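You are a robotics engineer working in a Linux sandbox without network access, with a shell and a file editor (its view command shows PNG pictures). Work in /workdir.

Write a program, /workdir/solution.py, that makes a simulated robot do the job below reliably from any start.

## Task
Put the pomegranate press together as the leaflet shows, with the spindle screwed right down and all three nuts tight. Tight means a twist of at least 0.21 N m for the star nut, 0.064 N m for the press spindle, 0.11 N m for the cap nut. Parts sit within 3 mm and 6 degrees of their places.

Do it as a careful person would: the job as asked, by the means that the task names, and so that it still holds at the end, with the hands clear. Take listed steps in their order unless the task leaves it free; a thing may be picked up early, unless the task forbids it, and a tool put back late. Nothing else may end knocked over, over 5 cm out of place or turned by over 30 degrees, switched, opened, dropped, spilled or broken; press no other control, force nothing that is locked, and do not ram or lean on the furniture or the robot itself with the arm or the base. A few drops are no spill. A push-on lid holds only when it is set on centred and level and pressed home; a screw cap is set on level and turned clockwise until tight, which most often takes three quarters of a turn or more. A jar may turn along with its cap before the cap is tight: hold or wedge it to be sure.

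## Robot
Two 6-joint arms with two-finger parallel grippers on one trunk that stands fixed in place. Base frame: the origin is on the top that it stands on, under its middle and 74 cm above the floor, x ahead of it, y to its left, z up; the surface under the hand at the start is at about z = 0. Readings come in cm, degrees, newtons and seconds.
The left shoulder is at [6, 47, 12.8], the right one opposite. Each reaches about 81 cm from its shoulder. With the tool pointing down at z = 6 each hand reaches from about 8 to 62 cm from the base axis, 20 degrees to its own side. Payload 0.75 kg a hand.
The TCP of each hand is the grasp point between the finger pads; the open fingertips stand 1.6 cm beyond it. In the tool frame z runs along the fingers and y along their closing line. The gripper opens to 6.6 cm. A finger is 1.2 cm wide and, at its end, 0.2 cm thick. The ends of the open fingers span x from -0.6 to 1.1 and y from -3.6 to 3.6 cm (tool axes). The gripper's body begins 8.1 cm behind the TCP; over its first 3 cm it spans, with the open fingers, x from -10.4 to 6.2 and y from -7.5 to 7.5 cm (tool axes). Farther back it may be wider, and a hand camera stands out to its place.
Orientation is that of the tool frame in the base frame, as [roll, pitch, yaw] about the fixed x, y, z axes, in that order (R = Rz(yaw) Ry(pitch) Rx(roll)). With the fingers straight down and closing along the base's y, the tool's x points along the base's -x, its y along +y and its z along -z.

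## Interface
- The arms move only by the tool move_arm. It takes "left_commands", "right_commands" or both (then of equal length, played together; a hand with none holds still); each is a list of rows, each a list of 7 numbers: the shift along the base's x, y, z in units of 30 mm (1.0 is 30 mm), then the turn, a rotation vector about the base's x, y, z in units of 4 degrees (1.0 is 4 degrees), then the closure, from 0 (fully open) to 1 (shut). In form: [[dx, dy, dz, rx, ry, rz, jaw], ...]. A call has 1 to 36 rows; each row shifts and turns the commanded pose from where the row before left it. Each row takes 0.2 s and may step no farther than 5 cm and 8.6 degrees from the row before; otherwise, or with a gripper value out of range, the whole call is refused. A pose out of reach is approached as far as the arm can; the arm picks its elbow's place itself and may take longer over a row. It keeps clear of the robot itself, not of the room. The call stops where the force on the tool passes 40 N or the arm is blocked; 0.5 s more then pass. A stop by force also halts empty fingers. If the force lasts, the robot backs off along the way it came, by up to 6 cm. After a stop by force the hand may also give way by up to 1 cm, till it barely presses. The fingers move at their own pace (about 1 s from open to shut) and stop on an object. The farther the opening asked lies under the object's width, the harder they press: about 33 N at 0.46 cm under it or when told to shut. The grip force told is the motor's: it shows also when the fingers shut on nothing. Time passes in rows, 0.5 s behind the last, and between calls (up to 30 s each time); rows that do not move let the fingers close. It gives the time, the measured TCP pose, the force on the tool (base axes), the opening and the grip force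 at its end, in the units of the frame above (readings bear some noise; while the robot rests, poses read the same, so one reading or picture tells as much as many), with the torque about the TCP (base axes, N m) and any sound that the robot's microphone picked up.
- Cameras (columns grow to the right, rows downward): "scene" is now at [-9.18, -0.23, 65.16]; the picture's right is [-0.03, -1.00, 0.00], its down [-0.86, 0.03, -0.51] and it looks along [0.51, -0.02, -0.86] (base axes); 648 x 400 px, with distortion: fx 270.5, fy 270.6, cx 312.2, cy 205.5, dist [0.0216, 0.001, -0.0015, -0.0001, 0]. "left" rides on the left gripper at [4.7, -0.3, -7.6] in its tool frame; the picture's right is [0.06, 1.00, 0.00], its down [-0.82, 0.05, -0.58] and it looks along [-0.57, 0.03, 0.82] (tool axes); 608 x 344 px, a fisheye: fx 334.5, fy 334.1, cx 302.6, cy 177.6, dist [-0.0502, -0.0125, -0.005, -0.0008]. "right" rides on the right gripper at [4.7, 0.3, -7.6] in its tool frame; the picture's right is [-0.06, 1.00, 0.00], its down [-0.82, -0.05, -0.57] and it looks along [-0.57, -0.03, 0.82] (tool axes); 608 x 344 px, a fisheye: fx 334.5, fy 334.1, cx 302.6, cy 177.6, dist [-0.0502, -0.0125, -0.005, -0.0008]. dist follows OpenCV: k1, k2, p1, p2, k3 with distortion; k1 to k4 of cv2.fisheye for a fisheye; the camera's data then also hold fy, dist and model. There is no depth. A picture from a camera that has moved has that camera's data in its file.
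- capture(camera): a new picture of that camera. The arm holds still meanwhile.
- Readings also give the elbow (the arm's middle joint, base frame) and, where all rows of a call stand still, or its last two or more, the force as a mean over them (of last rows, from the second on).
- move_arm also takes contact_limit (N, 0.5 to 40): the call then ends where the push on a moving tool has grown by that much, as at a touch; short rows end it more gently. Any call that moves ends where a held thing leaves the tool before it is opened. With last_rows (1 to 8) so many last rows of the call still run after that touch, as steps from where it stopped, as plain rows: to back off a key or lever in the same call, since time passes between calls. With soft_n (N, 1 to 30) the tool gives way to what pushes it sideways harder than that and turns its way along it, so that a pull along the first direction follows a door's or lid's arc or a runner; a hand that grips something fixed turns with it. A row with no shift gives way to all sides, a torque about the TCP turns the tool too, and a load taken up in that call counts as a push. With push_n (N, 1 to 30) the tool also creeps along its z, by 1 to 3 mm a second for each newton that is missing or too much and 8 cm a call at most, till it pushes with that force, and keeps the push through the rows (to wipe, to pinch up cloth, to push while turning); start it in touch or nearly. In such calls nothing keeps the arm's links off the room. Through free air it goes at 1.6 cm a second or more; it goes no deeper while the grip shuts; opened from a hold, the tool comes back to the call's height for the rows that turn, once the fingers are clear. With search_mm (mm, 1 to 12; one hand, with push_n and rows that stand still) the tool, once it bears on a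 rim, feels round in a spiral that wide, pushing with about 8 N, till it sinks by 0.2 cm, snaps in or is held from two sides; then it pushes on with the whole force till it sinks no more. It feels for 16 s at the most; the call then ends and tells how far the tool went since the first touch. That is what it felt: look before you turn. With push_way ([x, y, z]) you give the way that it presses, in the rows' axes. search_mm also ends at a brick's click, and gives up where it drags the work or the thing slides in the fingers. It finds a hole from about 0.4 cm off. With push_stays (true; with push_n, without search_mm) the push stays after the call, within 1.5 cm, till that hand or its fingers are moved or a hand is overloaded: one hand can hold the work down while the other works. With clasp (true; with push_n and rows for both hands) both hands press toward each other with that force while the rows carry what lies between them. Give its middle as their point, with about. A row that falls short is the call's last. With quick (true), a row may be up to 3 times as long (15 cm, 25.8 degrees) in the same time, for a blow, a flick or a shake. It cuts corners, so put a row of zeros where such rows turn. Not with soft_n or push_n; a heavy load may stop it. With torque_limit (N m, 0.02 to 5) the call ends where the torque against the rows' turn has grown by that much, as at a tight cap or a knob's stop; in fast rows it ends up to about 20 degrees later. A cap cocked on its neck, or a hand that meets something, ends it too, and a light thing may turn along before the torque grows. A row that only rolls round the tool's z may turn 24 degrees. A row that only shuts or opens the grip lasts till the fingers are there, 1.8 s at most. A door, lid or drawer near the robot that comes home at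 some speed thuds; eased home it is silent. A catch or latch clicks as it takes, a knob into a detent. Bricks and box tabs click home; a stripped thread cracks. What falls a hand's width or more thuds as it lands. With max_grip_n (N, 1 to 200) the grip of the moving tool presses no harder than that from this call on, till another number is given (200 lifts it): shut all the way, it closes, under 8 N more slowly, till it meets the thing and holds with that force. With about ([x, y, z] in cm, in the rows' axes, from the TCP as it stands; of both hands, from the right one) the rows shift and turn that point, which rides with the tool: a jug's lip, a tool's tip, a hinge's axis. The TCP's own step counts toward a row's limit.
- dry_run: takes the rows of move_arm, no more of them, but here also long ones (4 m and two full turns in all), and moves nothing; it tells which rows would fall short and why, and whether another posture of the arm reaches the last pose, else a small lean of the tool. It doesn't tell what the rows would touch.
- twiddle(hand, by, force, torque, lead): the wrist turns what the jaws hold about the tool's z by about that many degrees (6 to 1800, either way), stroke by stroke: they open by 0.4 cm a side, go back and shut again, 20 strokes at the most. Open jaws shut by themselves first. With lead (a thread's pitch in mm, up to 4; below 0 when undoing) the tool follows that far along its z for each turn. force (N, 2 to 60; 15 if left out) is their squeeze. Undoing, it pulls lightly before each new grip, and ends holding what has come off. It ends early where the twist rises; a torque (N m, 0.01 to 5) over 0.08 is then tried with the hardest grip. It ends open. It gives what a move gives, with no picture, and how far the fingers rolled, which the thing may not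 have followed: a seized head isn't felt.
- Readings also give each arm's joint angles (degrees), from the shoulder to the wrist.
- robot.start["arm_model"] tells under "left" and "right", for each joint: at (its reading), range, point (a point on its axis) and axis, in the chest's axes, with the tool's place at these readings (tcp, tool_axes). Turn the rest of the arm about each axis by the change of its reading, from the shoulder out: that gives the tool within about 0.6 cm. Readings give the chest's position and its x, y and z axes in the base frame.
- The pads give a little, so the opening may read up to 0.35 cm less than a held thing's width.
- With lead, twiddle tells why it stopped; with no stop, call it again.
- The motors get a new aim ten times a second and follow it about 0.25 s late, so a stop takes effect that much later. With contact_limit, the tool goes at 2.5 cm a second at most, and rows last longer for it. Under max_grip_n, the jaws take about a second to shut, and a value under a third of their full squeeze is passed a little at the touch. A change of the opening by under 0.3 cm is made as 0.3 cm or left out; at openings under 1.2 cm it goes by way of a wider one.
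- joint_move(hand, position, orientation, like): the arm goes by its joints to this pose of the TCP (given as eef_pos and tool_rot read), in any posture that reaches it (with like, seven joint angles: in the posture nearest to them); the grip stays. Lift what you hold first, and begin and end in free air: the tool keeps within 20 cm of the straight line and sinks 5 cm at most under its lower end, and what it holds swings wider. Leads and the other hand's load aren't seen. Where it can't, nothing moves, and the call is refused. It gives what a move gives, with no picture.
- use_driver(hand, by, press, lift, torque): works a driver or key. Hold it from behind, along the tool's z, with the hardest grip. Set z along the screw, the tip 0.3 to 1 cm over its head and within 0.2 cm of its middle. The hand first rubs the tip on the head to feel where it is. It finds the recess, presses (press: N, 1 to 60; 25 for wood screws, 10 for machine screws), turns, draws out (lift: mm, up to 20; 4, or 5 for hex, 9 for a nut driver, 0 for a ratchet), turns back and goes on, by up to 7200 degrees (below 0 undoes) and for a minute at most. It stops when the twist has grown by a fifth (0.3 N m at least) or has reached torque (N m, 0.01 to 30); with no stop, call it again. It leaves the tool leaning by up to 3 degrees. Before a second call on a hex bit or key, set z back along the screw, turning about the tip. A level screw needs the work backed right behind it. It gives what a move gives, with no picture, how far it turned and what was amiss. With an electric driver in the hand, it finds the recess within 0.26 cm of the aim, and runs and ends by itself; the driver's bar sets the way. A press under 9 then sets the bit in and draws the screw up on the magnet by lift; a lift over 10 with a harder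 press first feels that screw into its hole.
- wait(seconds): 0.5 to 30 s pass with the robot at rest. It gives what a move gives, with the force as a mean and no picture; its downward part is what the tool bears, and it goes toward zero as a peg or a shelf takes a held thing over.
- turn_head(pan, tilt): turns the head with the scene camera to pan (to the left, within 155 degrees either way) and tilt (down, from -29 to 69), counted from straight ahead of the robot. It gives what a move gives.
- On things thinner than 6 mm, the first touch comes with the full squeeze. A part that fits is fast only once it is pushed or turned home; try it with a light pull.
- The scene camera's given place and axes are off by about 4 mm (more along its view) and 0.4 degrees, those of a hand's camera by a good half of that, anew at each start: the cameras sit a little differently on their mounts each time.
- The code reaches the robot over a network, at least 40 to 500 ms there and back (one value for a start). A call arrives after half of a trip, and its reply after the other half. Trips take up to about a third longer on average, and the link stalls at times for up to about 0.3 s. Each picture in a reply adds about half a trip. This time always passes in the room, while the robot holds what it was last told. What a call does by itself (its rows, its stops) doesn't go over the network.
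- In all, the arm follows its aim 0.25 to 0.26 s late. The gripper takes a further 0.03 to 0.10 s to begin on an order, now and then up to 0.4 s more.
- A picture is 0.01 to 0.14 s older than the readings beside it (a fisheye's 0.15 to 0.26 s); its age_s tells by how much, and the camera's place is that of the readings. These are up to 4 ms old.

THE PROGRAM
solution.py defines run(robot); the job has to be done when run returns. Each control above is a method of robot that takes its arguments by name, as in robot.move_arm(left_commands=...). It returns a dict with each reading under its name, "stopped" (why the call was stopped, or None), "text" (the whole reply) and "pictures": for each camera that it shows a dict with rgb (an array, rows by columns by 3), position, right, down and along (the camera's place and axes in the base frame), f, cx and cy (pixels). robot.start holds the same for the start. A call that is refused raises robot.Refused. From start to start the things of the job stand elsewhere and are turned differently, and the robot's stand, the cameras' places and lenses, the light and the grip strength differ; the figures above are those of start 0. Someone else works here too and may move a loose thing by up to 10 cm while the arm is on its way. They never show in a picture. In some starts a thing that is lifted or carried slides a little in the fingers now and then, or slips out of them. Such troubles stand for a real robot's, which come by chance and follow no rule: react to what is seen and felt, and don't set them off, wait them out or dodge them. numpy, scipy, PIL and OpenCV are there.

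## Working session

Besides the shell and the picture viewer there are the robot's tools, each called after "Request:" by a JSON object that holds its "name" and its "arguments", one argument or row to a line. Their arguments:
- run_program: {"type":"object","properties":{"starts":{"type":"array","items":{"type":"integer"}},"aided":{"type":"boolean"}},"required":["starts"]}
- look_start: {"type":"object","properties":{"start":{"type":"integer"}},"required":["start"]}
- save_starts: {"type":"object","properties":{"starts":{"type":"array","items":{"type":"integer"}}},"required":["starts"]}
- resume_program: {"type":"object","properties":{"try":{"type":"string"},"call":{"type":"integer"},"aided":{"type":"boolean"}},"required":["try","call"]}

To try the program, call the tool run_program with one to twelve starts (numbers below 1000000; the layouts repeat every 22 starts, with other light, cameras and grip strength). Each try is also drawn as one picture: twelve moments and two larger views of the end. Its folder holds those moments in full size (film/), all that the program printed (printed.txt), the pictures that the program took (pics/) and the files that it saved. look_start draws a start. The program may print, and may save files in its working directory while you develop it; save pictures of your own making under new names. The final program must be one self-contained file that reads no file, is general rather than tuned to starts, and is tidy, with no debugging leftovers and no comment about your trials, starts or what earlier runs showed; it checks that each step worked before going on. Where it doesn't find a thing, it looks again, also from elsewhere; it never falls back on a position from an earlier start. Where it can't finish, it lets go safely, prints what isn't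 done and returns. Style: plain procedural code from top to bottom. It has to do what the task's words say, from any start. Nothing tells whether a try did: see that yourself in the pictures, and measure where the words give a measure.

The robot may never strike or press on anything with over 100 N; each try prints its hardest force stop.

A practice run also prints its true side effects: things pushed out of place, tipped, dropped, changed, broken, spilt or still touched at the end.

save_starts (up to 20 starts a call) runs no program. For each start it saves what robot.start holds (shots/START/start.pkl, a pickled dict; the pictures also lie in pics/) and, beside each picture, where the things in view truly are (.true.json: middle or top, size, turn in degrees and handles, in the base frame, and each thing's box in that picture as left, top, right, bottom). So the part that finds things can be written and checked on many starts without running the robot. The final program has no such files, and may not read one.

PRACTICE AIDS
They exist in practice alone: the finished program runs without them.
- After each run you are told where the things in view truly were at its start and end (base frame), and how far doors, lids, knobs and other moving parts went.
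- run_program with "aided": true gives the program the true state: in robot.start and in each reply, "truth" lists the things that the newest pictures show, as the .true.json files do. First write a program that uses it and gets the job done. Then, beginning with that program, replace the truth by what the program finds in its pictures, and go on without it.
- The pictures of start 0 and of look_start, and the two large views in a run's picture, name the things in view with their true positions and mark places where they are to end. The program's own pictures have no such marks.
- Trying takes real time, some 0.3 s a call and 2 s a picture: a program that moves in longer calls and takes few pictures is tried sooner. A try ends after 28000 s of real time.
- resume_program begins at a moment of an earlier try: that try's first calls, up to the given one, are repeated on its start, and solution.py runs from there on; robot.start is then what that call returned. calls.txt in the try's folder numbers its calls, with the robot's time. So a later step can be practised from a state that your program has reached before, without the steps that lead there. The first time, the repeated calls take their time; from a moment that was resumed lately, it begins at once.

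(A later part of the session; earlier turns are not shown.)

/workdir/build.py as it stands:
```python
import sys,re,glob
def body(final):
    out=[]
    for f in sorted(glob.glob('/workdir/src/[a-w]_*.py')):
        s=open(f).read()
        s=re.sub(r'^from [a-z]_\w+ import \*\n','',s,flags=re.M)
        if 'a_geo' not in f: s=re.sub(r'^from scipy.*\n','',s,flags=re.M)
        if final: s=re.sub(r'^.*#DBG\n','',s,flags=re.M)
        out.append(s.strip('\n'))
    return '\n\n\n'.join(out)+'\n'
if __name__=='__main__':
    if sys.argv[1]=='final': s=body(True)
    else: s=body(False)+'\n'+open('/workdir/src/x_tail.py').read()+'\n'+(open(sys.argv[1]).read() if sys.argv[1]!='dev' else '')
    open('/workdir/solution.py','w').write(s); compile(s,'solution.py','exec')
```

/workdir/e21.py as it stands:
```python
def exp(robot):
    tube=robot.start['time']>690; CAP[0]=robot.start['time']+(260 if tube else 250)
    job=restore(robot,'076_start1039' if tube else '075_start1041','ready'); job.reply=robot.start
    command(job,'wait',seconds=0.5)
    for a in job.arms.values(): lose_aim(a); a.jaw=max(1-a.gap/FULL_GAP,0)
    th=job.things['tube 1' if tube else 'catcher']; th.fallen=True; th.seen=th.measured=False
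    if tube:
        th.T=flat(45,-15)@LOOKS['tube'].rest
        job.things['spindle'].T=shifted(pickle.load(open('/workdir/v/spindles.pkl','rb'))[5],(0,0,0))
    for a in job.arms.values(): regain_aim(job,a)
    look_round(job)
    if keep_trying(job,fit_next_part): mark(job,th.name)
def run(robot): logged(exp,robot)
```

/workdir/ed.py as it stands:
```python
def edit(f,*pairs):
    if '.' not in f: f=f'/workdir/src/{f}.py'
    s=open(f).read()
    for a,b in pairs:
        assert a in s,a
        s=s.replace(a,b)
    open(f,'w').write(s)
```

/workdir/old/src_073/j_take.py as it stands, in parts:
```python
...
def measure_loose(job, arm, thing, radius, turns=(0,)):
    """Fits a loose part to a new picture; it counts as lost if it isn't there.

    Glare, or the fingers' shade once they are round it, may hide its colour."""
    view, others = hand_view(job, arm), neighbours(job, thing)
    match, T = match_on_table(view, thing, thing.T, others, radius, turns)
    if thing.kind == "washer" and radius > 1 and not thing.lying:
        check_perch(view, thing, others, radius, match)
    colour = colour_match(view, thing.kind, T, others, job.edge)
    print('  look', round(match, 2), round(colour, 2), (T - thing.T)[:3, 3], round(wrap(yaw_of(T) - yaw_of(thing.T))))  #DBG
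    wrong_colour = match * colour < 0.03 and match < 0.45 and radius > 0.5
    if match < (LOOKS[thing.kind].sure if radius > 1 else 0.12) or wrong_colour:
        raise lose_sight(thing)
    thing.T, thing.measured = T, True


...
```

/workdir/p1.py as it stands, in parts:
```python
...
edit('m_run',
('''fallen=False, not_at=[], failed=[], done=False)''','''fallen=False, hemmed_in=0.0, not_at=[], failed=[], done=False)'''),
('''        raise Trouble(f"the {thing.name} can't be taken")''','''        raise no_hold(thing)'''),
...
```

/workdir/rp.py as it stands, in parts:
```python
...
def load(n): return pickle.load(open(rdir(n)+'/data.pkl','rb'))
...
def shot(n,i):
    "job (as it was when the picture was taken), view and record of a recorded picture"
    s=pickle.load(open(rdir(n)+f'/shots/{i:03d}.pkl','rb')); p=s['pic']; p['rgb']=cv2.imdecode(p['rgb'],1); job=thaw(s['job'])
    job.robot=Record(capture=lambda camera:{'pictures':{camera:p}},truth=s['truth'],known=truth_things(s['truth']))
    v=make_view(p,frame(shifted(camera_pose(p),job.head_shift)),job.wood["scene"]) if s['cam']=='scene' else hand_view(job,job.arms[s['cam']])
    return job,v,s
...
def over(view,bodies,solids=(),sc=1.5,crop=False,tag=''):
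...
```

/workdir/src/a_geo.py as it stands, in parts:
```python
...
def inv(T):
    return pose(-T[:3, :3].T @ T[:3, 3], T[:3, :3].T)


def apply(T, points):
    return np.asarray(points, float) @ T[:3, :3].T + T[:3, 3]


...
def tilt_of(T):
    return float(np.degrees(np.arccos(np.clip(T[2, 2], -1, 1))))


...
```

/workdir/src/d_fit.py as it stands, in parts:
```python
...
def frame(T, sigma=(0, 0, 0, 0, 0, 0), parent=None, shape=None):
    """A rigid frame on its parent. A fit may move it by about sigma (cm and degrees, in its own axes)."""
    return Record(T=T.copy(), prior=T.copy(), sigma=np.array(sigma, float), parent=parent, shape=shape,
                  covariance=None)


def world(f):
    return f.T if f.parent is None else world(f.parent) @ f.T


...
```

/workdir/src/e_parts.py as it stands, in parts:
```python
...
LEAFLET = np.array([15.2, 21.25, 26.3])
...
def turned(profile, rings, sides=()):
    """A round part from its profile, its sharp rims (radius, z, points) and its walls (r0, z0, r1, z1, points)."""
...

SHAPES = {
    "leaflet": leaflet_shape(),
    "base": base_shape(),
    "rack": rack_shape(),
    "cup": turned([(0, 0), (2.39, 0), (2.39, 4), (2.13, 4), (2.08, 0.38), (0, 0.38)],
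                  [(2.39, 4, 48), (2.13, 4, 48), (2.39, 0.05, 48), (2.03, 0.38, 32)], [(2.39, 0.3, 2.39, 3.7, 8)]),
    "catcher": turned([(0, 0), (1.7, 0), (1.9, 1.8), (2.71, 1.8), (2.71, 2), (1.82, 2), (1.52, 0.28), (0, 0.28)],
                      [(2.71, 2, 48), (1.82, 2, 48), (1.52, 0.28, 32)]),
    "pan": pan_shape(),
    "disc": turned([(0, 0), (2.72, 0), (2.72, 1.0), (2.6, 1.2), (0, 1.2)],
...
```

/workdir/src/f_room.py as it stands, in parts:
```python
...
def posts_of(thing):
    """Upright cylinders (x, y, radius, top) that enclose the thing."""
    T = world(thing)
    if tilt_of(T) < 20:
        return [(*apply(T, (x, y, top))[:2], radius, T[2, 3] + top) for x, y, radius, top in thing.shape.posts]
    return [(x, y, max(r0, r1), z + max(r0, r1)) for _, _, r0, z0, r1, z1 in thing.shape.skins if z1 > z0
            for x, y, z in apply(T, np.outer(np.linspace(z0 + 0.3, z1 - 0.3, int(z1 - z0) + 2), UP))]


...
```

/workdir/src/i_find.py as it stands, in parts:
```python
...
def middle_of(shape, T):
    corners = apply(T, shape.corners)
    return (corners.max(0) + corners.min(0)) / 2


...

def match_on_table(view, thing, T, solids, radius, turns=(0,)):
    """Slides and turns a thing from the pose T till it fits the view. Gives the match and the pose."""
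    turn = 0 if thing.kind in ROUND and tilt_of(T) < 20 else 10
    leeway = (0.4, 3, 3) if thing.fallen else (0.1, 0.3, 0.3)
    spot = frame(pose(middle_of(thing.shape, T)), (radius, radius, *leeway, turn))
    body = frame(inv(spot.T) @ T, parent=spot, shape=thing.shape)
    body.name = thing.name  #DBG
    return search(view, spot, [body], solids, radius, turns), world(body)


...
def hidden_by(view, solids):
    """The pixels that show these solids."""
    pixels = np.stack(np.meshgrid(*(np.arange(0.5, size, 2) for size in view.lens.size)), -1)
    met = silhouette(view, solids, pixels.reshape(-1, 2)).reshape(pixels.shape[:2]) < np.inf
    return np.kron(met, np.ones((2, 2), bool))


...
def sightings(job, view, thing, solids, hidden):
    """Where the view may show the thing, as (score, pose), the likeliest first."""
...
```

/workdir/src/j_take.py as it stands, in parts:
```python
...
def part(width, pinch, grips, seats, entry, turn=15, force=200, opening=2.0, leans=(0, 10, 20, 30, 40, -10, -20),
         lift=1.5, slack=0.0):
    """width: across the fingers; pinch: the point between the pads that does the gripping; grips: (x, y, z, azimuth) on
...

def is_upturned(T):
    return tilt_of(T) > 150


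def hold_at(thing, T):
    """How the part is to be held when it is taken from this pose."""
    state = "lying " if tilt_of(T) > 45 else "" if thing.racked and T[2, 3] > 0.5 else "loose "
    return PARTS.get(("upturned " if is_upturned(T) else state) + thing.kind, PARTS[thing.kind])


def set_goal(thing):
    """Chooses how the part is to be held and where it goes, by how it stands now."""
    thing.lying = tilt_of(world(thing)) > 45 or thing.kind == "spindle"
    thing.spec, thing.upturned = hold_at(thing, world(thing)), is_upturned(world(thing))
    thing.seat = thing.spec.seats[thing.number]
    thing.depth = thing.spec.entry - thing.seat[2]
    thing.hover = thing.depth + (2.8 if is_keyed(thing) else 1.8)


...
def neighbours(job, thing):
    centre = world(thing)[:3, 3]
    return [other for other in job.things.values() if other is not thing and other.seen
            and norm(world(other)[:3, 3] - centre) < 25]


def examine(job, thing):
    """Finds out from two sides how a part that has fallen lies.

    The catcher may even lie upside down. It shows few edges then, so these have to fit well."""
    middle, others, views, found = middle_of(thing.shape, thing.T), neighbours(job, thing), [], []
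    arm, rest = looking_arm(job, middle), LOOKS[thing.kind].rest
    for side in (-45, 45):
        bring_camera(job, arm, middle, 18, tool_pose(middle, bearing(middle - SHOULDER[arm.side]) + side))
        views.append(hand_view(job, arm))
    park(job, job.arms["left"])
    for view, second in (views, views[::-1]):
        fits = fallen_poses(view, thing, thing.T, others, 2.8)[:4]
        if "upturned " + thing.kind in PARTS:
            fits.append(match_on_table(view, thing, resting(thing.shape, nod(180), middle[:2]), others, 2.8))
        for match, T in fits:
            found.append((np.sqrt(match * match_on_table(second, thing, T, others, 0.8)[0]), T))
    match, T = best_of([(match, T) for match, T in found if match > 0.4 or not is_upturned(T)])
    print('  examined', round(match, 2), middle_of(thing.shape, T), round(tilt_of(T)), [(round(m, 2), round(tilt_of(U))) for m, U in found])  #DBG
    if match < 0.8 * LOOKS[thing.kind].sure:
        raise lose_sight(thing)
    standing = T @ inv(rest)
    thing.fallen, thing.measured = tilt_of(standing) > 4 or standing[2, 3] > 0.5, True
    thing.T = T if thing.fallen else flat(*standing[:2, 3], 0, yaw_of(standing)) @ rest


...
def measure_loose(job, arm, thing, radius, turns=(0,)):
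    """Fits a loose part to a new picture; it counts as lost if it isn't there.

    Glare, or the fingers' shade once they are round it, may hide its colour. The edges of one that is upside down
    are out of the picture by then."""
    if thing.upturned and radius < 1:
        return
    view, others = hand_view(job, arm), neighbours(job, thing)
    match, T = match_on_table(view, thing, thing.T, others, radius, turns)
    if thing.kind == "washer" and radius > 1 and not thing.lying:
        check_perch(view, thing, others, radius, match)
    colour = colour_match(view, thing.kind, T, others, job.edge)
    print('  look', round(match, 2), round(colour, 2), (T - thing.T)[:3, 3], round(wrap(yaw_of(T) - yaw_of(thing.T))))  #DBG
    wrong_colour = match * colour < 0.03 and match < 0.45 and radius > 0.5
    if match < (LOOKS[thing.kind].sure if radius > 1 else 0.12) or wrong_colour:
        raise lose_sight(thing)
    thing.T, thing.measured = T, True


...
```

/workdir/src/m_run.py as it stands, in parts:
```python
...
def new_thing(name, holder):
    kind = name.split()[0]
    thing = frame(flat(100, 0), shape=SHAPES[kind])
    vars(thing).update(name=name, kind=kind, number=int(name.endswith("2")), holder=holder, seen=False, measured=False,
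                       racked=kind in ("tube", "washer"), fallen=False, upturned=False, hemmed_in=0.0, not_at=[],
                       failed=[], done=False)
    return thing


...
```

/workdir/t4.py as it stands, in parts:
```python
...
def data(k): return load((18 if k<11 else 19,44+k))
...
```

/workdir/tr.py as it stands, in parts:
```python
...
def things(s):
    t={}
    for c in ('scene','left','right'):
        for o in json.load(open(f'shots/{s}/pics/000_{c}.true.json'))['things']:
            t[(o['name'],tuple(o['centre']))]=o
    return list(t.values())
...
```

```bash
cd /workdir; for d in runs/078*; do echo $d; grep -vE "^   (down)|survey" $d/log.txt | cut -c1-200 | head -60; done
```

```text
runs/078_start1041
  seated 0.00@0.00 0.00@0.60 0.00@1.20 [0. 0.] | true [-0.11 -8.4   1.4 ] tilt 0 yaw -110 base [ 39.5 -17.1 -91. ]
  seated 0.53@-0.02 0.42@-0.00 0.29@0.37 [-0.   -0.06] | true [-0.11 -8.4   1.4 ] tilt 0 yaw -110 base [ 39.5 -17.1 -91. ]
  examined 0.55 [ 33.48 -30.59   1.12] 180 [(0.29, 0), (0.29, 0), (0.23, 11), (0.22, 23), (0.55, 180), (0.28, 3), (0.28, 1), (0.26, 8), (0.23, 9), (0.55, 180)]
  grasp -9
  handover right 1.14 (3.55, array([ 27.5, -27. ]))
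  look 0.48 0.54 [-0.05  0.25  0.02] 0
  at grasp [-0.06  0.12 -0.02] [-0.09  0.09  0.06 -0.59 -0.25  0.19]
Trouble: the fingers did not close on the catcher.
  ? call 22 shot 5 t 632.3 est [ 33.44 -30.34   2.15] [([32.7, -30.3, 2.0], 180)]
  seated 0.00@0.00 0.00@0.60 0.00@1.20 [0. 0.] | true [-0.11 -8.4   1.4 ] tilt 0 yaw -110 base [ 39.5 -17.1 -91. ]
  seated 0.52@0.02 0.42@0.03 0.30@0.37 [ 0.02 -0.09] | true [-0.11 -8.4   1.4 ] tilt 0 yaw -110 base [ 39.5 -17.1 -91. ]
  examined 0.17 [ 38.37 -29.31   2.46] 55 [(0.14, 2), (0.11, 56), (0.05, 180), (0.06, 180), (0.17, 55), (0.13, 1), (0.03, 180), (0.03, 180)]
Trouble: the catcher is not where it was seen.
  ? call 34 shot 10 t 668.7 est [ 33.44 -30.34   2.15] [([38.9, -31.0, 2.0], 180)]
  seated 0.00@0.00 0.00@0.60 0.00@1.20 [0. 0.] | true [-0.11 -8.4   1.4 ] tilt 0 yaw -110 base [ 39.5 -17.1 -91. ]
  seated 0.52@0.01 0.42@0.02 0.29@0.40 [ 0.02 -0.08] | true [-0.11 -8.4   1.4 ] tilt 0 yaw -110 base [ 39.5 -17.1 -91. ]
  sweep ['catcher'] {'catcher': 0.26}
  examined 0.51 [ 39.82 -31.33   1.02] 180 [(0.29, 3), (0.28, 2), (0.21, 56), (0.51, 180), (0.29, 1), (0.28, 4), (0.15, 58), (0.51, 180)]
  grasp -9
  handover right 1.07 (3.55, array([ 25.63, -25.  ]))
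  look 0.0 0.96 [0. 0. 0.] 0
Trouble: the catcher is not where it was seen.
  ? call 55 shot 19 t 761.9 est [ 39.82 -31.32   2.02] [([38.9, -31.0, 2.0], 180)]
  seated 0.00@0.00 0.00@0.60 0.00@1.20 [0. 0.] | true [-0.11 -8.4   1.4 ] tilt 0 yaw -110 base [ 39.5 -17.1 -91. ]
  seated 0.53@0.01 0.42@0.03 0.30@0.40 [ 0.01 -0.09] | true [-0.11 -8.4   1.4 ] tilt 0 yaw -110 base [ 39.5 -17.1 -91. ]
  sweep ['catcher'] {}
  sweep ['catcher'] {}
CRASH .name)
       ~~~~~~~~~~~^^^^^^^^^^^^^^^^^^^
  File "solution.py", line 2886, in keep_trying
    step(job)
    ~~~~^^^^^
  File "solution.py", line 2857, in fit_next_part
    fetch(job, arm, thing)
    ~~~~~^^^^^^^^^^^^^^^^^
  File "solution.py", line 2817, in fetch
    find(job, thing)
    ~~~~^^^^^^^^^^^^
  File "solution.py", line 2773, in find
    sweep(job, [thing], 28)
    ~~~~~^^^^^^^^^^^^^^^^^^
  File "solution.py", line 1736, in sweep
    assign(job, hand_view(job, arm), lost)
                ~~~~~~~~~^^^^^^^^^^
  File "solution.py", line 1106, in hand_view
    picture = job.robot.capture(camera=arm.side)["pictures"][arm.side]
              ~~~~~~~~~~~~~~~~~^^^^^^^^^^^^^^^^^
  File "solution.py", line 2926, in call
    if s.last.get('time',0)>CAP[0]: raise SystemError('dev time cap')
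                                    ^^^^^^^^^^^^^^^^^^^^^^^^^^^^^^^^^
SystemError: dev time cap
```

```bash
cd /workdir; cat > q83.py <<'E'
exec(open('rp.py').read())
P=[(0, 0), (1.7, 0), (1.9, 1.8), (2.71, 1.8), (2.71, 2), (1.82, 2), (1.52, 0.28), (0, 0.28)]
S1=turned(P,[(2.71,2,48),(2.71,1.8,48),(1.62,0,32)],[(1.66,0.2,1.88,1.6,6)])
ims=[]
for run,i in(((78,1041),19),((78,1041),5),((75,1041),41),((75,1041),42)):
    job,v,s=shot(run,i); th=job.things['catcher']; others=neighbours(job,th); out=[]
    for S in (SHAPES['catcher'],S1):
        th.shape=S; m,T=match_on_table(v,th,th.T,others,1.5); out.append((round(m,2),middle_of(S,T).round(2).tolist()))
    print(run,i,out,middle_of(S,th.T))
    ims.append(over(v,[frame(T,shape=S1)],others,sc=1.2,tag=i))
cv2.imwrite('/tmp/s1.png',np.vstack([np.hstack(ims[:2]),np.hstack(ims[2:])]))
E
python q83.py
```

```text
(78, 1041) 19 [(0.0, [39.82, -31.33, 1.02]), (0.59, [39.62, -31.16, 1.12])] [ 39.82 -31.33   1.02]
(78, 1041) 5 [(0.48, [33.43, -30.34, 1.15]), (0.35, [33.47, -30.3, 0.84])] [ 33.48 -30.59   1.12]
(75, 1041) 41 [(0.57, [39.59, -31.15, 1.13]), (0.35, [39.6, -31.11, 0.88])] [ 39.57 -31.22   1.09]
(75, 1041) 42 [(0.0, [39.59, -31.15, 1.13]), (0.36, [39.64, -31.1, 1.09])] [ 39.59 -31.15   1.13]
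```

View /tmp/s1.png

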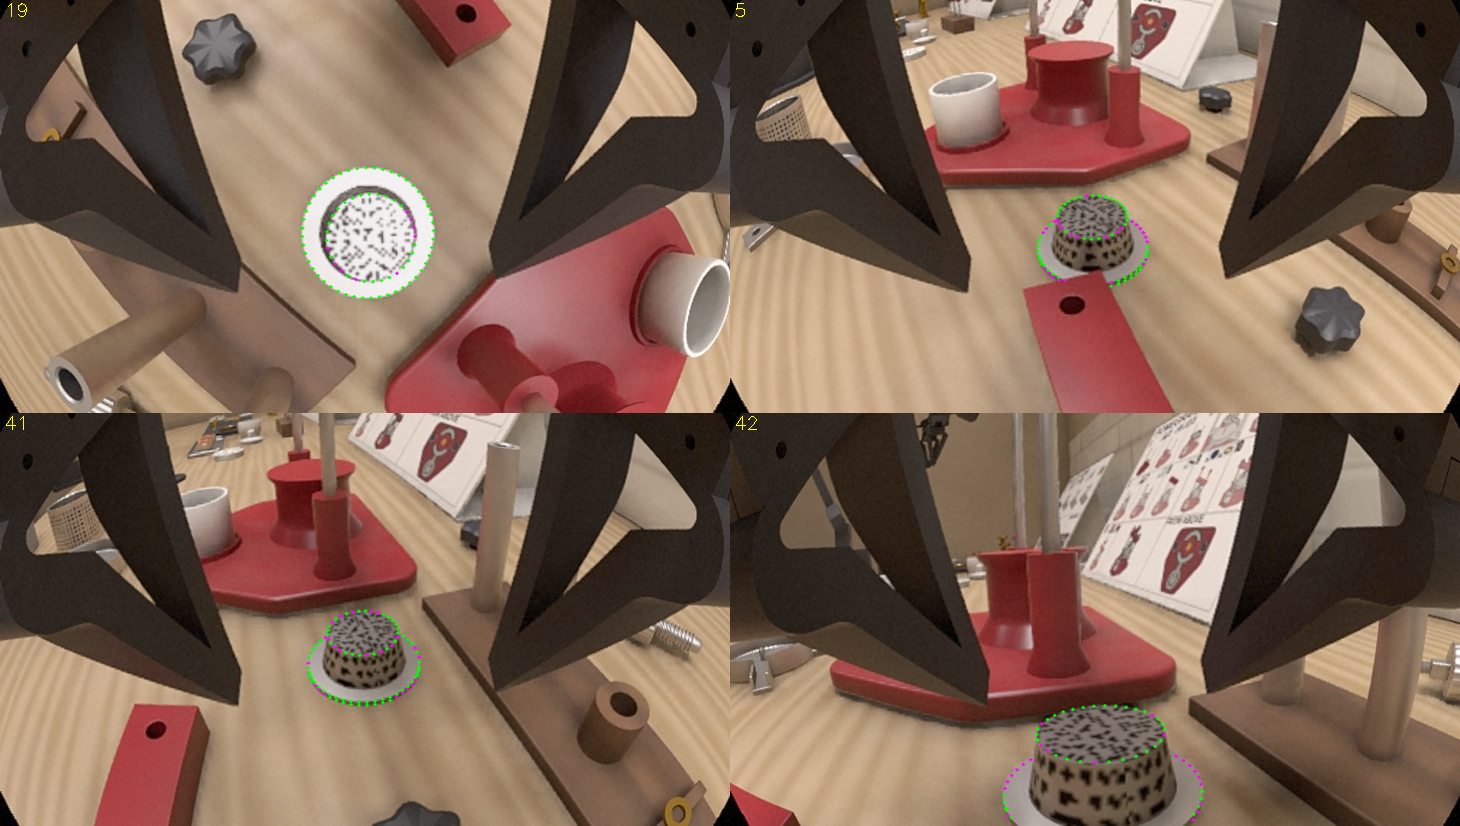

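```bash
cd /workdir; cat > /tmp/ed5.py <<'E'
from ed import edit
edit('e_parts',
 ('''    "catcher": turned([(0, 0), (1.7, 0), (1.9, 1.8), (2.71, 1.8), (2.71, 2), (1.82, 2), (1.52, 0.28), (0, 0.28)],
                      [(2.71, 2, 48), (1.82, 2, 48), (1.52, 0.28, 32)]),
''','''    "catcher": turned(CATCHER, [(2.71, 2, 48), (1.82, 2, 48), (1.52, 0.28, 32)]),
    "upturned catcher": turned(CATCHER, [(2.71, 2, 48), (2.71, 1.8, 48), (1.62, 0, 32)]),
'''),
 ('''SHAPES = {
''','''CATCHER = [(0, 0), (1.7, 0), (1.9, 1.8), (2.71, 1.8), (2.71, 2), (1.82, 2), (1.52, 0.28), (0, 0.28)]
SHAPES = {
'''))
edit('i_find',
 ('''def match_on_table(view, thing, T, solids, radius, turns=(0,)):''','''def is_upturned(T):
    return tilt_of(T) > 150


def shape_at(thing, T):
    """Upside down, a thing may show other edges."""
    return SHAPES.get("upturned " * int(is_upturned(T)) + thing.kind, SHAPES[thing.kind])


def match_on_table(view, thing, T, solids, radius, turns=(0,)):'''),
 ('parent=spot, shape=thing.shape)','parent=spot, shape=shape_at(thing, T))'))
edit('j_take',
 ('''def is_upturned(T):
    return tilt_of(T) > 150


''',''),
 ('''    """Finds out from two sides how a part that has fallen lies.

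    The catcher may even lie upside down. It shows few edges then, so these have to fit well."""
''','''    """Finds out from two sides how a part that has fallen lies. Upside down counts only where it fits well."""
'''),
 ('if match > 0.4 or not is_upturned(T)','if match > 0.3 or not is_upturned(T)'),
 ('''    Glare, or the fingers' shade once they are round it, may hide its colour. The edges of one that is upside down
    are out of the picture by then."""
    if thing.upturned and radius < 1:
        return
''','''    Glare, or the fingers' shade once they are round it, may hide its colour."""
'''),
 ('''    thing.lying = tilt_of(world(thing)) > 45 or thing.kind == "spindle"
    thing.spec, thing.upturned = hold_at(thing, world(thing)), is_upturned(world(thing))
''','''    T = world(thing)
    thing.lying, thing.upturned = tilt_of(T) > 45 or thing.kind == "spindle", is_upturned(T)
    thing.spec, thing.shape = hold_at(thing, T), shape_at(thing, T)
'''))
edit('m_run',
 ('''fallen=False, upturned=False, hemmed_in=0.0, not_at=[],
                       failed=[], done=False)''','''fallen=False, hemmed_in=0.0, not_at=[], failed=[], done=False)'''))
E
PYTHONPATH=/workdir python /tmp/ed5.py; sed -i 's/(260 if tube else 250)/(300 if tube else 380)/' e21.py; for a in t catcher; do (python q81.py $a 2>&1 | grep -E "handover|Trouble|True|False|Error" | cut -c1-150 ) & done; wait; python build.py e21.py
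```

```text
  handover right -9 None
Trouble: there is no room to take the tube 1.
  handover right 1.74 (1.6, array([ 37.56, -42.77]))
True 4.9381678104400635
  handover right 1.14 (3.55, array([ 19.87, -13.  ]))
True 4.1922242641448975
```

Request:
{"name": "resume_program", "arguments": {
  "try": "074_start1041",
  "call": 231,
  "aided": true
}}

```text
start 1041: the program ran to its end; ended at 891 s after 115 calls; force stops 0; side effects: none; picture: runs/079_start1041/film.png
truly, at the start (base frame, cm): press base middle [37.0, -16.1, 9.5], turned -96.0 degrees; juice cup middle [17.8, -18.9, 2.0], turned 110.0 degrees; seed catcher middle [55.4, -50.4, 1.0], turned 155.0 degrees; juice pan middle [36.5, 6.8, 0.8], turned -83.0 degrees; drain disc middle [32.3, 25.3, 0.6], turned -69.0 degrees; press basket middle [14.0, -2.9, 2.8], turned -93.0 degrees; press plunger middle [23.1, 14.9, 2.9], turned 174.0 degrees; spacer tube middle [46.5, -29.5, 5.3], turned -90.0 degrees; spacer tube middle [46.5, -34.5, 5.3], turned -90.0 degrees; crossbar middle [27.7, -40.8, 0.9], turned -104.0 degrees; washer middle [46.4, -45.3, 1.7], turned -90.0 degrees; washer middle [46.4, -49.9, 1.7], turned -90.0 degrees; hand grip middle [7.4, -33.2, 0.6], turned 90.0 degrees; star nut middle [51.3, -21.3, 0.9], turned 78.0 degrees; star nut middle [37.5, -41.0, 0.9], turned 110.0 degrees; press spindle middle [55.7, -35.4, 1.3], turned -59.0 degrees
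truly, at the end (base frame, cm): press base middle [36.1, -17.0, 9.5], turned -91.0 degrees; juice cup middle [31.1, -16.8, 3.4], turned 161.0 degrees; seed catcher middle [31.1, -16.8, 4.7], turned -64.0 degrees; juice pan middle [19.2, -14.8, 0.8], turned 30.0 degrees; drain disc middle [32.3, 25.3, 0.6], turned -69.0 degrees; press basket middle [14.0, -2.9, 2.8], turned -93.0 degrees; press plunger middle [23.1, 14.9, 2.9], turned 174.0 degrees; spacer tube middle [46.5, -29.5, 5.3], turned -90.0 degrees; spacer tube middle [46.5, -34.5, 5.3], turned -90.0 degrees; crossbar middle [27.7, -40.8, 0.9], turned -104.0 degrees; hand grip middle [7.4, -33.2, 0.6], turned 90.0 degrees; star nut middle [51.3, -21.3, 0.9], turned 78.0 degrees; star nut middle [37.5, -41.0, 0.9], turned 110.0 degrees; press spindle middle [55.7, -35.4, 1.3], turned -59.0 degrees; cap nut middle [34.4, -46.5, 0.9], turned -167.0 degrees; glazed scallop middle [27.4, 47.2, 1.4], turned 90.0 degrees
['== catcher call 115 shot 35 t=890.3'] ['Trouble: the fingers did not close on the catcher.', 'Trouble: the catcher is not where it was seen.']
```

```bash
cd /workdir; for d in runs/079*; do echo $d; grep -vE "^   (down)|survey|seated 0.00|^  File|^    " $d/log.txt | cut -c1-180 | head -60; done
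```

```text
runs/079_start1041
  seated 0.52@-0.02 0.42@0.01 0.29@0.37 [-0.01 -0.05] | true [-0.11 -8.4   1.4 ] tilt 0 yaw -110 base [ 39.5 -17.1 -91. ]
  examined 0.44 [ 33.57 -30.65   0.88] 179 [(0.3, 1), (0.3, 1), (0.23, 11), (0.25, 9), (0.44, 179), (0.28, 1), (0.28, 1), (0.25, 8), (0.24, 9), (0.44, 178)]
  grasp -9
  handover right 1.14 (3.55, array([ 27.5, -27. ]))
  look 0.36 0.55 [-0.06  0.27 -0.04] 0
  look 0.32 0.39 [0.08 0.14 0.24] 0
  look 0.24 0.11 [0.04 0.07 0.05] 0
  at grasp [-0.33 -0.   -0.09] [ 0.04  0.08  0.14 -0.01 -0.37 -0.14]
Trouble: the fingers did not close on the catcher.
  ? call 26 shot 7 t 633.9 est [ 33.59 -30.15   2.13] [([32.7, -30.3, 2.0], 180)]
  seated 0.52@0.02 0.41@0.03 0.29@0.39 [ 0.02 -0.07] 
  examined 0.43 [ 33.66 -30.14   0.96] 179 [(0.4, 178), (0.27, 2), (0.14, 56), (0.43, 179), (0.4, 179), (0.28, 2), (0.09, 56), (0.43, 179)]
  grasp -9
  handover right 1.07 (3.55, array([ 25.63, -25.  ]))
  look 0.56 0.98 [0.   0.11 0.18] 0
  look 0.03 0.01 [0.85 0.06 0.05] 0
Trouble: the catcher is not where it was seen.
  ? call 44 shot 14 t 693.6 est [ 33.66 -30.04   2.15] [([32.7, -30.3, 2.0], 180)]
  seated 0.53@0.01 0.43@0.02 0.29@0.40 [ 0.02 -0.08] 
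  sweep ['catcher'] {'catcher': 0.24}
  examined 0.38 [ 39.89 -30.86   0.81] 179 [(0.22, 56), (0.28, 1), (0.28, 1), (0.37, 179), (0.27, 4), (0.28, 3), (0.17, 57), (0.38, 179)]
  grasp -9
  handover right 1.14 (3.55, array([ 25.87, -27.5 ]))
  look 0.55 0.99 [0.02 0.08 0.34] 0
  look 0.55 0.97 [ 0.03  0.01 -0.03] 0
  look 0.53 0.88 [0.02 0.05 0.03] 0
  at grasp [-0.02  0.02  0.05] [ 0.   -0.05 -0.07  0.03 -0.15 -0.07]
  gap 3.7 13.0
   held 0.27 38 [  0.26  -0.03   0.07   0.49 -11.62  -0.01]
  examined 0.58 [ 27.86 -25.72   1.12] 0 [(0.58, 0), (0.18, 89), (0.13, 59), (0.26, 177), (0.58, 1), (0.21, 90), (0.18, 57), (0.29, 177)]
  look 0.49 0.95 [0.09 0.   0.05] 0
  look 0.42 0.91 [0.01 0.02 0.01] 0
  look 0.37 0.77 [ 0.04 -0.01  0.  ] 0
  at grasp [ 0.04 -0.02  0.08] [-0.08 -0.02 -0.08 -0.03 -0.15  0.01]
  gap 5.19 9.6
   held 0.28 14 [-0.12 -0.03 -0.06  0.3   0.18  1.06]
  line up 0.48 [   0.42   -0.03    0.76   -1.67 -179.87    0.48]
   held 0.34 14 [-0.04  0.02  0.03 -0.13  0.01 -1.95]
  est-true (mid) [ 0.08 -0.05  0.06] tilt 0.3 0.0 yaw 
   held 0.33 2 [-0.02 -0.    0.1  -0.14  0.04 -2.76]
  est-true (mid) [ 0.17 -0.02  0.03] tilt 0.1 0.0 yaw 
   centred [ 0.01 -0.02 -0.04 -0.15  0.1  -0.09] [0.05 0.04]
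  seated 0.46@0.13 0.37@0.13 0.36@0.16 [-0.2  -0.06] | true [-0.11 -8.4   3.7 ] tilt 0 yaw 27 base [ 39.5 -17.1 -91. ]
== catcher call 115 shot 35 t=890.3
```

```bash
cd /workdir; python - <<'E'
import pickle
L=pickle.load(open('runs/079_start1041/data.pkl','rb'))['log']
print([(i+1,r.get('right_finger_gap')) for i,(n,k,r) in enumerate(L) if 21<i<27])
E
PYTHONPATH=/workdir python -c "
from ed import edit
edit('j_take',('\"upturned catcher\": part(3.55,','\"upturned catcher\": part(3.7,'))"; python build.py e21.py
```

```text
[(23, None), (24, 5.13), (25, 5.13), (26, 5.52), (27, 5.52)]
```

Request:
{"name": "resume_program", "arguments": {
  "try": "074_start1039",
  "call": 309,
  "aided": true
}}

```text
start 1039: the program ran to its end; ended at 920 s after 63 calls; force stops 0; side effects: none; picture: runs/080_start1039/film.png
truly, at the start (base frame, cm): press base middle [32.3, -15.6, 9.5], turned 8.0 degrees; juice cup middle [12.0, -28.1, 2.0], turned -65.0 degrees; seed catcher middle [33.6, -52.2, 1.0], turned 165.0 degrees; juice pan middle [42.4, 5.0, 0.8], turned -100.0 degrees; drain disc middle [23.9, 9.7, 0.6], turned 6.0 degrees; press basket middle [28.2, -0.4, 2.8], turned 2.0 degrees; press plunger middle [10.0, -0.2, 2.9], turned -65.0 degrees; spacer tube middle [61.6, -23.1, 5.3], turned -110.0 degrees; spacer tube middle [59.8, -27.8, 5.3], turned -110.0 degrees; crossbar middle [30.6, -36.8, 0.9], turned -87.0 degrees; washer middle [56.1, -37.9, 1.7], turned -110.0 degrees; washer middle [54.5, -42.2, 1.7], turned -110.0 degrees; hand grip middle [21.4, -43.4, 0.6], turned -119.0 degrees; star nut middle [46.6, -29.8, 0.9], turned 105.0 degrees; star nut middle [37.5, -30.4, 0.9], turned 103.0 degrees; press spindle middle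 [53.0, -31.6, 1.3], turned 144.0 degrees
truly, at the end (base frame, cm): press base middle [32.3, -15.6, 9.5], turned 8.0 degrees; juice cup middle [33.0, -20.6, 3.4], turned -14.0 degrees; seed catcher middle [33.0, -20.8, 4.7], turned 46.0 degrees; juice pan middle [32.0, -13.8, 7.0], turned 8.0 degrees; press basket middle [31.8, -12.3, 9.4], turned 69.0 degrees; press plunger middle [31.8, -12.3, 10.7], turned 31.0 degrees; spacer tube middle [43.1, -12.8, 0.7], turned 166.0 degrees; spacer tube middle [59.0, -27.7, 5.3], turned -108.0 degrees; crossbar middle [30.6, -36.8, 0.9], turned -87.0 degrees; washer middle [55.7, -37.9, 1.7], turned -107.0 degrees; washer middle [54.4, -42.3, 1.7], turned -107.0 degrees; hand grip middle [21.4, -43.4, 0.6], turned -119.0 degrees; star nut middle [46.6, -29.8, 0.9], turned 105.0 degrees; star nut middle [37.5, -30.4, 0.9], turned 103.0 degrees; press spindle middle [53.0, -31.6, 1.3], turned 144.0 degrees; cap nut middle [40.7, -48.8, 0.9], turned -170.0 degrees
[] ['Trouble: there is no room to take the tube 1.', 'Trouble: there is no room to take the tube 1.', 'Trouble: there is no room to take the tube 1.', 'Trouble: there is no room to take the tube 1.', 'Trouble: there is no room to take the tube 1.', 'Trouble: there is no room to take the tube 1.', 'Trouble: there is no room to take the tube 1.', 'Trouble: there is no room to take the tube 1.']
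```

```bash
cd /workdir; for d in runs/080*; do echo $d; grep -vE "^   (down)|seated 0.00|^  File|^    " $d/log.txt | cut -c1-180 | head -60; done
```

```text
runs/080_start1039
  survey {'star 2': 0.64, 'star 1': 0.6, 'cap': 0.44, 'grip': 0.65} ['tube 1']
  survey {'star 2': 0.64, 'star 1': 0.6, 'cap': 0.44, 'grip': 0.65} ['tube 1']
  sweep ['tube 1'] {'tube 1': 0.23}
  survey {'star 2': 0.64, 'star 1': 0.62, 'cap': 0.44, 'grip': 0.65} []
  examined 0.28 [ 56.55 -17.47   0.89] 90 [(0.27, 74), (0.27, 76), (0.22, 69), (0.26, 90), (0.28, 90), (0.25, 89), (0.25, 90), (0.24, 94)]
  grasp -9
  handover right -9 None
Trouble: there is no room to take the tube 1.
  ? call 18 shot 5 t 760.0 est [ 52.01 -17.29   0.8 ] [([42.0, -17.2, 0.7], 90), ([59.0, -27.7, 0.8], 0)]
  survey {'star 2': 0.63, 'star 1': 0.6, 'cap': 0.45, 'grip': 0.65} []
  grasp -9
  handover right -9 None
Trouble: there is no room to take the tube 1.
  ? call 20 shot 6 t 761.2 est [ 52.01 -17.29   0.8 ] [([42.0, -17.2, 0.7], 90), ([59.0, -27.7, 0.8], 0)]
  survey {'star 2': 0.64, 'star 1': 0.6, 'cap': 0.45, 'grip': 0.65} []
  grasp -9
  handover right -9 None
Trouble: there is no room to take the tube 1.
  ? call 22 shot 7 t 768.3 est [ 52.01 -17.29   0.8 ] [([42.0, -17.2, 0.7], 90), ([59.0, -27.7, 0.8], 0)]
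  survey {'star 2': 0.64, 'star 1': 0.6, 'cap': 0.45, 'grip': 0.65} []
  grasp -9
  handover right -9 None
Trouble: there is no room to take the tube 1.
  ? call 24 shot 8 t 775.4 est [ 52.01 -17.29   0.8 ] [([42.0, -17.2, 0.7], 90), ([59.0, -27.7, 0.8], 0)]
  survey {'star 2': 0.64, 'star 1': 0.61, 'cap': 0.45, 'grip': 0.65} []
  grasp -9
  handover right -9 None
Trouble: there is no room to take the tube 1.
  ? call 26 shot 9 t 782.6 est [ 52.01 -17.29   0.8 ] [([42.0, -17.2, 0.7], 90), ([59.0, -27.7, 0.8], 0)]
  survey {'star 2': 0.63, 'star 1': 0.61, 'cap': 0.44, 'grip': 0.65} ['tube 1']
  survey {'star 2': 0.62, 'star 1': 0.61, 'cap': 0.45, 'grip': 0.65} ['tube 1']
  sweep ['tube 1'] {}
  sweep ['tube 1'] {}
  sweep ['tube 1'] {'tube 1': 0.23}
  survey {'star 2': 0.64, 'star 1': 0.61, 'cap': 0.45, 'grip': 0.65} []
  grasp -9
  handover right -9 None
  look 0.41 0.9 [-0.59 -0.15 -0.01] 174
Trouble: there is no room to take the tube 1.
  ? call 41 shot 16 t 841.5 est [ 60.52 -17.6    0.79] [([42.0, -17.2, 0.7], 90), ([59.0, -27.7, 0.8], 0)]
  survey {'star 2': 0.63, 'star 1': 0.61, 'cap': 0.44, 'grip': 0.65} []
  grasp -9
  handover right -9 None
Trouble: there is no room to take the tube 1.
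  ? call 44 shot 17 t 848.5 est [ 60.52 -17.6    0.79] [([42.0, -17.2, 0.7], 90), ([59.0, -27.7, 0.8], 0)]
  survey {'star 2': 0.63, 'star 1': 0.61, 'cap': 0.44, 'grip': 0.65} []
  grasp -9
  handover right -9 None
Trouble: there is no room to take the tube 1.
  ? call 46 shot 18 t 856.8 est [ 60.52 -17.6    0.79] [([42.0, -17.2, 0.7], 90), ([59.0, -27.7, 0.8], 0)]
  survey {'star 2': 0.64, 'star 1': 0.6, 'cap': 0.45, 'grip': 0.65} []
  grasp -9
  handover right -9 None
Trouble: there is no room to take the tube 1.
  ? call 48 shot 19 t 864.5 est [ 60.52 -17.6    0.79] [([42.0, -17.2, 0.7], 90), ([59.0, -27.7, 0.8], 0)]
  survey {'star 2': 0.65, 'star 1': 0.6, 'cap': 0.44, 'grip': 0.65} ['tube 1']
  survey {'star 2': 0.64, 'star 1': 0.61, 'cap': 0.45, 'grip': 0.65} ['tube 1']
  sweep ['tube 1'] {}
  sweep ['tube 1'] {}
  sweep ['tube 1'] {'tube 1': 0.37}
```

```bash
cd /workdir; cat > q84.py <<'E'
exec(open('rp.py').read())
import os
ims=[]
for i in range(0,24):
    try: job,v,s=shot((80,1039),i)
    except Exception as e: continue
    th=job.things['tube 1']
    if th.seen or i in(1,10,11,19,20): continue
    solids=[o for o in job.things.values() if o.seen and o is not th]
    _r=is_ruled_out; L=job.things['leaflet']
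    for fallen in (True,):
        th.fallen=fallen
        F=sightings(job,v,th,solids,hidden_by(v,solids))
        print(i,s['cam'],fallen,[(round(m,2),middle_of(th.shape,T).round(1).tolist(),apply(inv(L.T),middle_of(th.shape,T))[:2].round(1).tolist()) for m,T in F[:4]],flush=True)
    if s['cam']!='scene' and len(ims)<4: ims.append(over(v,[frame(T,shape=th.shape) for m,T in F[:2]],solids,sc=1.2,tag=i))
while len(ims)<4: ims.append(ims[0]*0)
cv2.imwrite('/tmp/s1.png',np.vstack([np.hstack(ims[:2]),np.hstack(ims[2:])]))
E
timeout 200 python q84.py
```

```text
0 scene True [(0.16, [59.5, -22.1, 5.2], [6.9, -25.4]), (0.11, [30.0, 35.8, 0.7], [-23.6, 32.0]), (0.07, [30.1, 44.7, 0.7], [-23.7, 40.9]), (0.06, [30.0, 43.6, 0.8], [-23.8, 39.8])]
2 right True [(0.23, [56.4, -17.3, 1.4], [3.7, -20.6]), (0.11, [46.6, 4.5, 0.7], [-6.5, 1.0]), (0.1, [41.9, -13.3, 0.6], [-10.8, -16.9]), (0.09, [50.3, 4.6, 0.6], [-2.8, 1.2])]
12 right True [(0.26, [65.1, -17.7, 1.2], [12.4, -20.8]), (0.18, [43.4, -13.7, 0.8], [-9.3, -17.2]), (0.12, [60.2, -24.2, 5.4], [7.7, -27.4]), (0.04, [49.0, -32.5, 0.7], [-3.4, -36.0])]
13 right True [(0.26, [64.3, -17.7, 1.6], [11.6, -20.9]), (0.17, [42.1, -13.4, 0.8], [-10.6, -16.9]), (0.07, [49.1, -32.3, 0.7], [-3.3, -35.7]), (0.07, [51.7, 5.6, 0.7], [-1.4, 2.2])]
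14 right True [(0.24, [66.0, -17.6, 0.7], [13.3, -20.8]), (0.07, [60.5, -22.8, 5.4], [7.9, -26.0]), (0.07, [54.7, -34.0, 1.4], [2.4, -37.3]), (0.04, [54.5, -27.9, 0.8], [2.0, -31.2])]
21 scene True [(0.17, [59.4, -22.1, 5.2], [6.8, -25.3]), (0.11, [30.0, 35.8, 0.7], [-23.6, 32.0]), (0.07, [30.1, 44.6, 0.7], [-23.7, 40.8]), (0.07, [25.9, 32.2, 0.7], [-27.6, 28.3])]
22 right True [(0.09, [43.8, -11.1, 0.6], [-9.0, -14.6]), (0.06, [44.5, -8.5, 0.7], [-8.3, -12.1]), (0.04, [60.9, -22.9, 5.5], [8.3, -26.2]), (0.04, [54.7, -34.2, 1.8], [2.3, -37.6])]
23 right True [(0.14, [60.5, -24.1, 5.4], [7.9, -27.3]), (0.07, [44.1, -10.9, 0.6], [-8.7, -14.4]), (0.06, [44.8, -8.7, 0.7], [-8.0, -12.3]), (0.05, [54.9, -27.1, 0.8], [2.4, -30.4])]
```

View /tmp/s1.png

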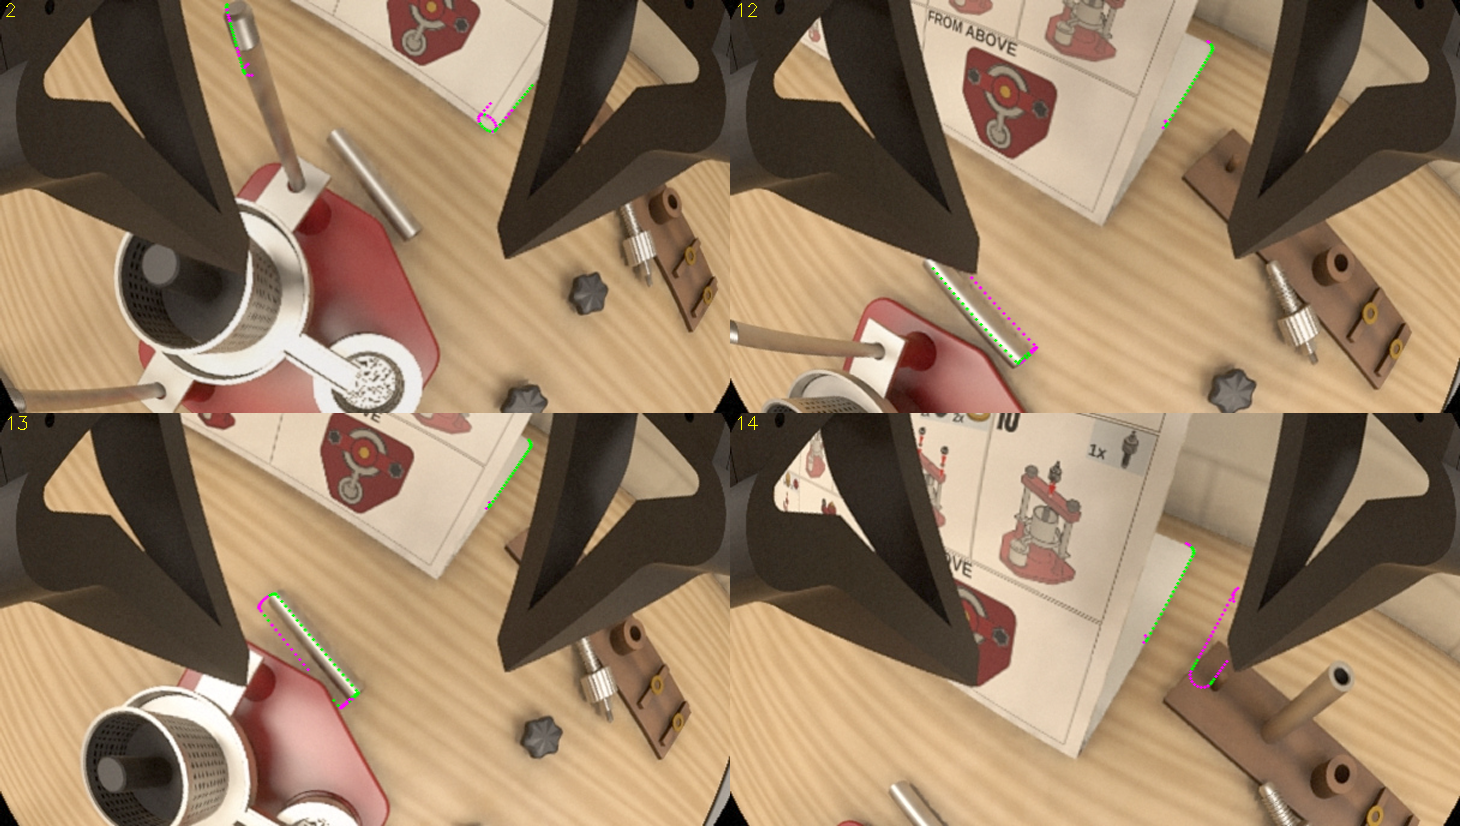

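```bash
cd /workdir; cat > /tmp/ed6.py <<'E'
from ed import edit
edit('i_find',
 ('-0.4 < deep < LEAFLET[0] and abs(aside) < LEAFLET[1] - 1','-0.4 < deep < LEAFLET[0] + 0.5 and abs(aside) < LEAFLET[1] + 0.5'),
 ('''    A standing tube mirrors its surroundings and has no colour of its own."""''','''    A standing tube mirrors its surroundings and has no colour of its own; so do the flanks of one that lies."""'''),
 ('''    return float(coloured * bare)
''','''    return float(min(coloured * (1.6 if kind == "tube" else 1), 1) * bare)
'''))
E
PYTHONPATH=/workdir python /tmp/ed6.py; timeout 100 python q84.py | cut -c1-170; python build.py e21.py
```

```text
0 scene True [(0.16, [59.5, -22.1, 5.2], [6.9, -25.4]), (0.12, [30.0, 35.8, 0.7], [-23.6, 32.0]), (0.08, [30.1, 44.7, 0.7], [-23.7, 40.9]), (0.07, [30.0, 43.6, 0.8], [-23
2 right True [(0.17, [46.6, 4.5, 0.7], [-6.5, 1.0]), (0.16, [41.9, -13.3, 0.6], [-10.8, -16.9]), (0.14, [50.3, 4.6, 0.6], [-2.8, 1.2]), (0.1, [51.3, -2.4, 0.7], [-1.7, -5
12 right True [(0.29, [43.4, -13.7, 0.8], [-9.3, -17.2]), (0.12, [60.2, -24.2, 5.4], [7.7, -27.4]), (0.07, [49.0, -32.5, 0.7], [-3.4, -36.0]), (0.01, [27.5, -4.9, 0.8], [
13 right True [(0.27, [42.1, -13.4, 0.8], [-10.6, -16.9]), (0.11, [49.1, -32.3, 0.7], [-3.3, -35.7]), (0.11, [51.7, 5.6, 0.7], [-1.4, 2.2]), (0.03, [22.6, -5.7, 0.7], [-3
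14 right True [(0.1, [54.7, -34.0, 1.4], [2.4, -37.3]), (0.07, [60.5, -22.8, 5.4], [7.9, -26.0]), (0.06, [54.5, -27.9, 0.8], [2.0, -31.2]), (0.06, [45.2, -13.3, 0.8], [-7
21 scene True [(0.17, [59.4, -22.1, 5.2], [6.8, -25.3]), (0.12, [30.0, 35.8, 0.7], [-23.6, 32.0]), (0.09, [25.9, 32.2, 0.7], [-27.6, 28.3]), (0.09, [30.1, 44.6, 0.7], [-2
22 right True [(0.15, [43.8, -11.1, 0.6], [-9.0, -14.6]), (0.1, [44.5, -8.5, 0.7], [-8.3, -12.1]), (0.07, [54.7, -34.2, 1.8], [2.3, -37.6]), (0.05, [66.0, -19.6, 0.7], [1
23 right True [(0.14, [60.5, -24.1, 5.4], [7.9, -27.3]), (0.11, [44.1, -10.9, 0.6], [-8.7, -14.4]), (0.09, [44.8, -8.7, 0.7], [-8.0, -12.3]), (0.08, [54.9, -27.1, 0.8], [
```

Request:
{"name": "resume_program", "arguments": {
  "try": "074_start1039",
  "call": 309,
  "aided": true
}}

```text
start 1039: the program ran to its end; ended at 845 s after 39 calls; force stops 0; side effects: none; picture: runs/081_start1039/film.png
truly, at the start (base frame, cm): press base middle [32.3, -15.6, 9.5], turned 8.0 degrees; juice cup middle [12.0, -28.1, 2.0], turned -65.0 degrees; seed catcher middle [33.6, -52.2, 1.0], turned 165.0 degrees; juice pan middle [42.4, 5.0, 0.8], turned -100.0 degrees; drain disc middle [23.9, 9.7, 0.6], turned 6.0 degrees; press basket middle [28.2, -0.4, 2.8], turned 2.0 degrees; press plunger middle [10.0, -0.2, 2.9], turned -65.0 degrees; spacer tube middle [61.6, -23.1, 5.3], turned -110.0 degrees; spacer tube middle [59.8, -27.8, 5.3], turned -110.0 degrees; crossbar middle [30.6, -36.8, 0.9], turned -87.0 degrees; washer middle [56.1, -37.9, 1.7], turned -110.0 degrees; washer middle [54.5, -42.2, 1.7], turned -110.0 degrees; hand grip middle [21.4, -43.4, 0.6], turned -119.0 degrees; star nut middle [46.6, -29.8, 0.9], turned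 105.0 degrees; star nut middle [37.5, -30.4, 0.9], turned 103.0 degrees; press spindle middle [53.0, -31.6, 1.3], turned 144.0 degrees
truly, at the end (base frame, cm): press base middle [32.3, -15.6, 9.5], turned 8.0 degrees; juice cup middle [33.0, -20.6, 3.4], turned -14.0 degrees; seed catcher middle [33.0, -20.8, 4.7], turned 46.0 degrees; juice pan middle [32.0, -13.8, 7.0], turned 8.0 degrees; press basket middle [31.8, -12.3, 9.4], turned 69.0 degrees; press plunger middle [31.8, -12.3, 10.7], turned 31.0 degrees; spacer tube middle [43.1, -12.8, 0.7], turned 166.0 degrees; spacer tube middle [59.0, -27.7, 5.3], turned -108.0 degrees; crossbar middle [30.6, -36.8, 0.9], turned -87.0 degrees; hand grip middle [21.4, -43.4, 0.6], turned -119.0 degrees; star nut middle [46.6, -29.8, 0.9], turned 105.0 degrees; star nut middle [37.5, -30.4, 0.9], turned 103.0 degrees; press spindle middle [53.0, -31.6, 1.3], turned 144.0 degrees; cap nut middle [40.7, -48.8, 0.9], turned -170.0 degrees; glazed scallop middle [27.4, 47.2, 1.4], turned 90.0 degrees; oil cruet middle [21.0, -66.0, 3.8], turned -90.0 degrees
[] ['Trouble: the tube 1 is not where it was seen.', 'Trouble: there is no room to take the tube 1.', 'CRASH     survey(job, head_view(job, pan))']
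```

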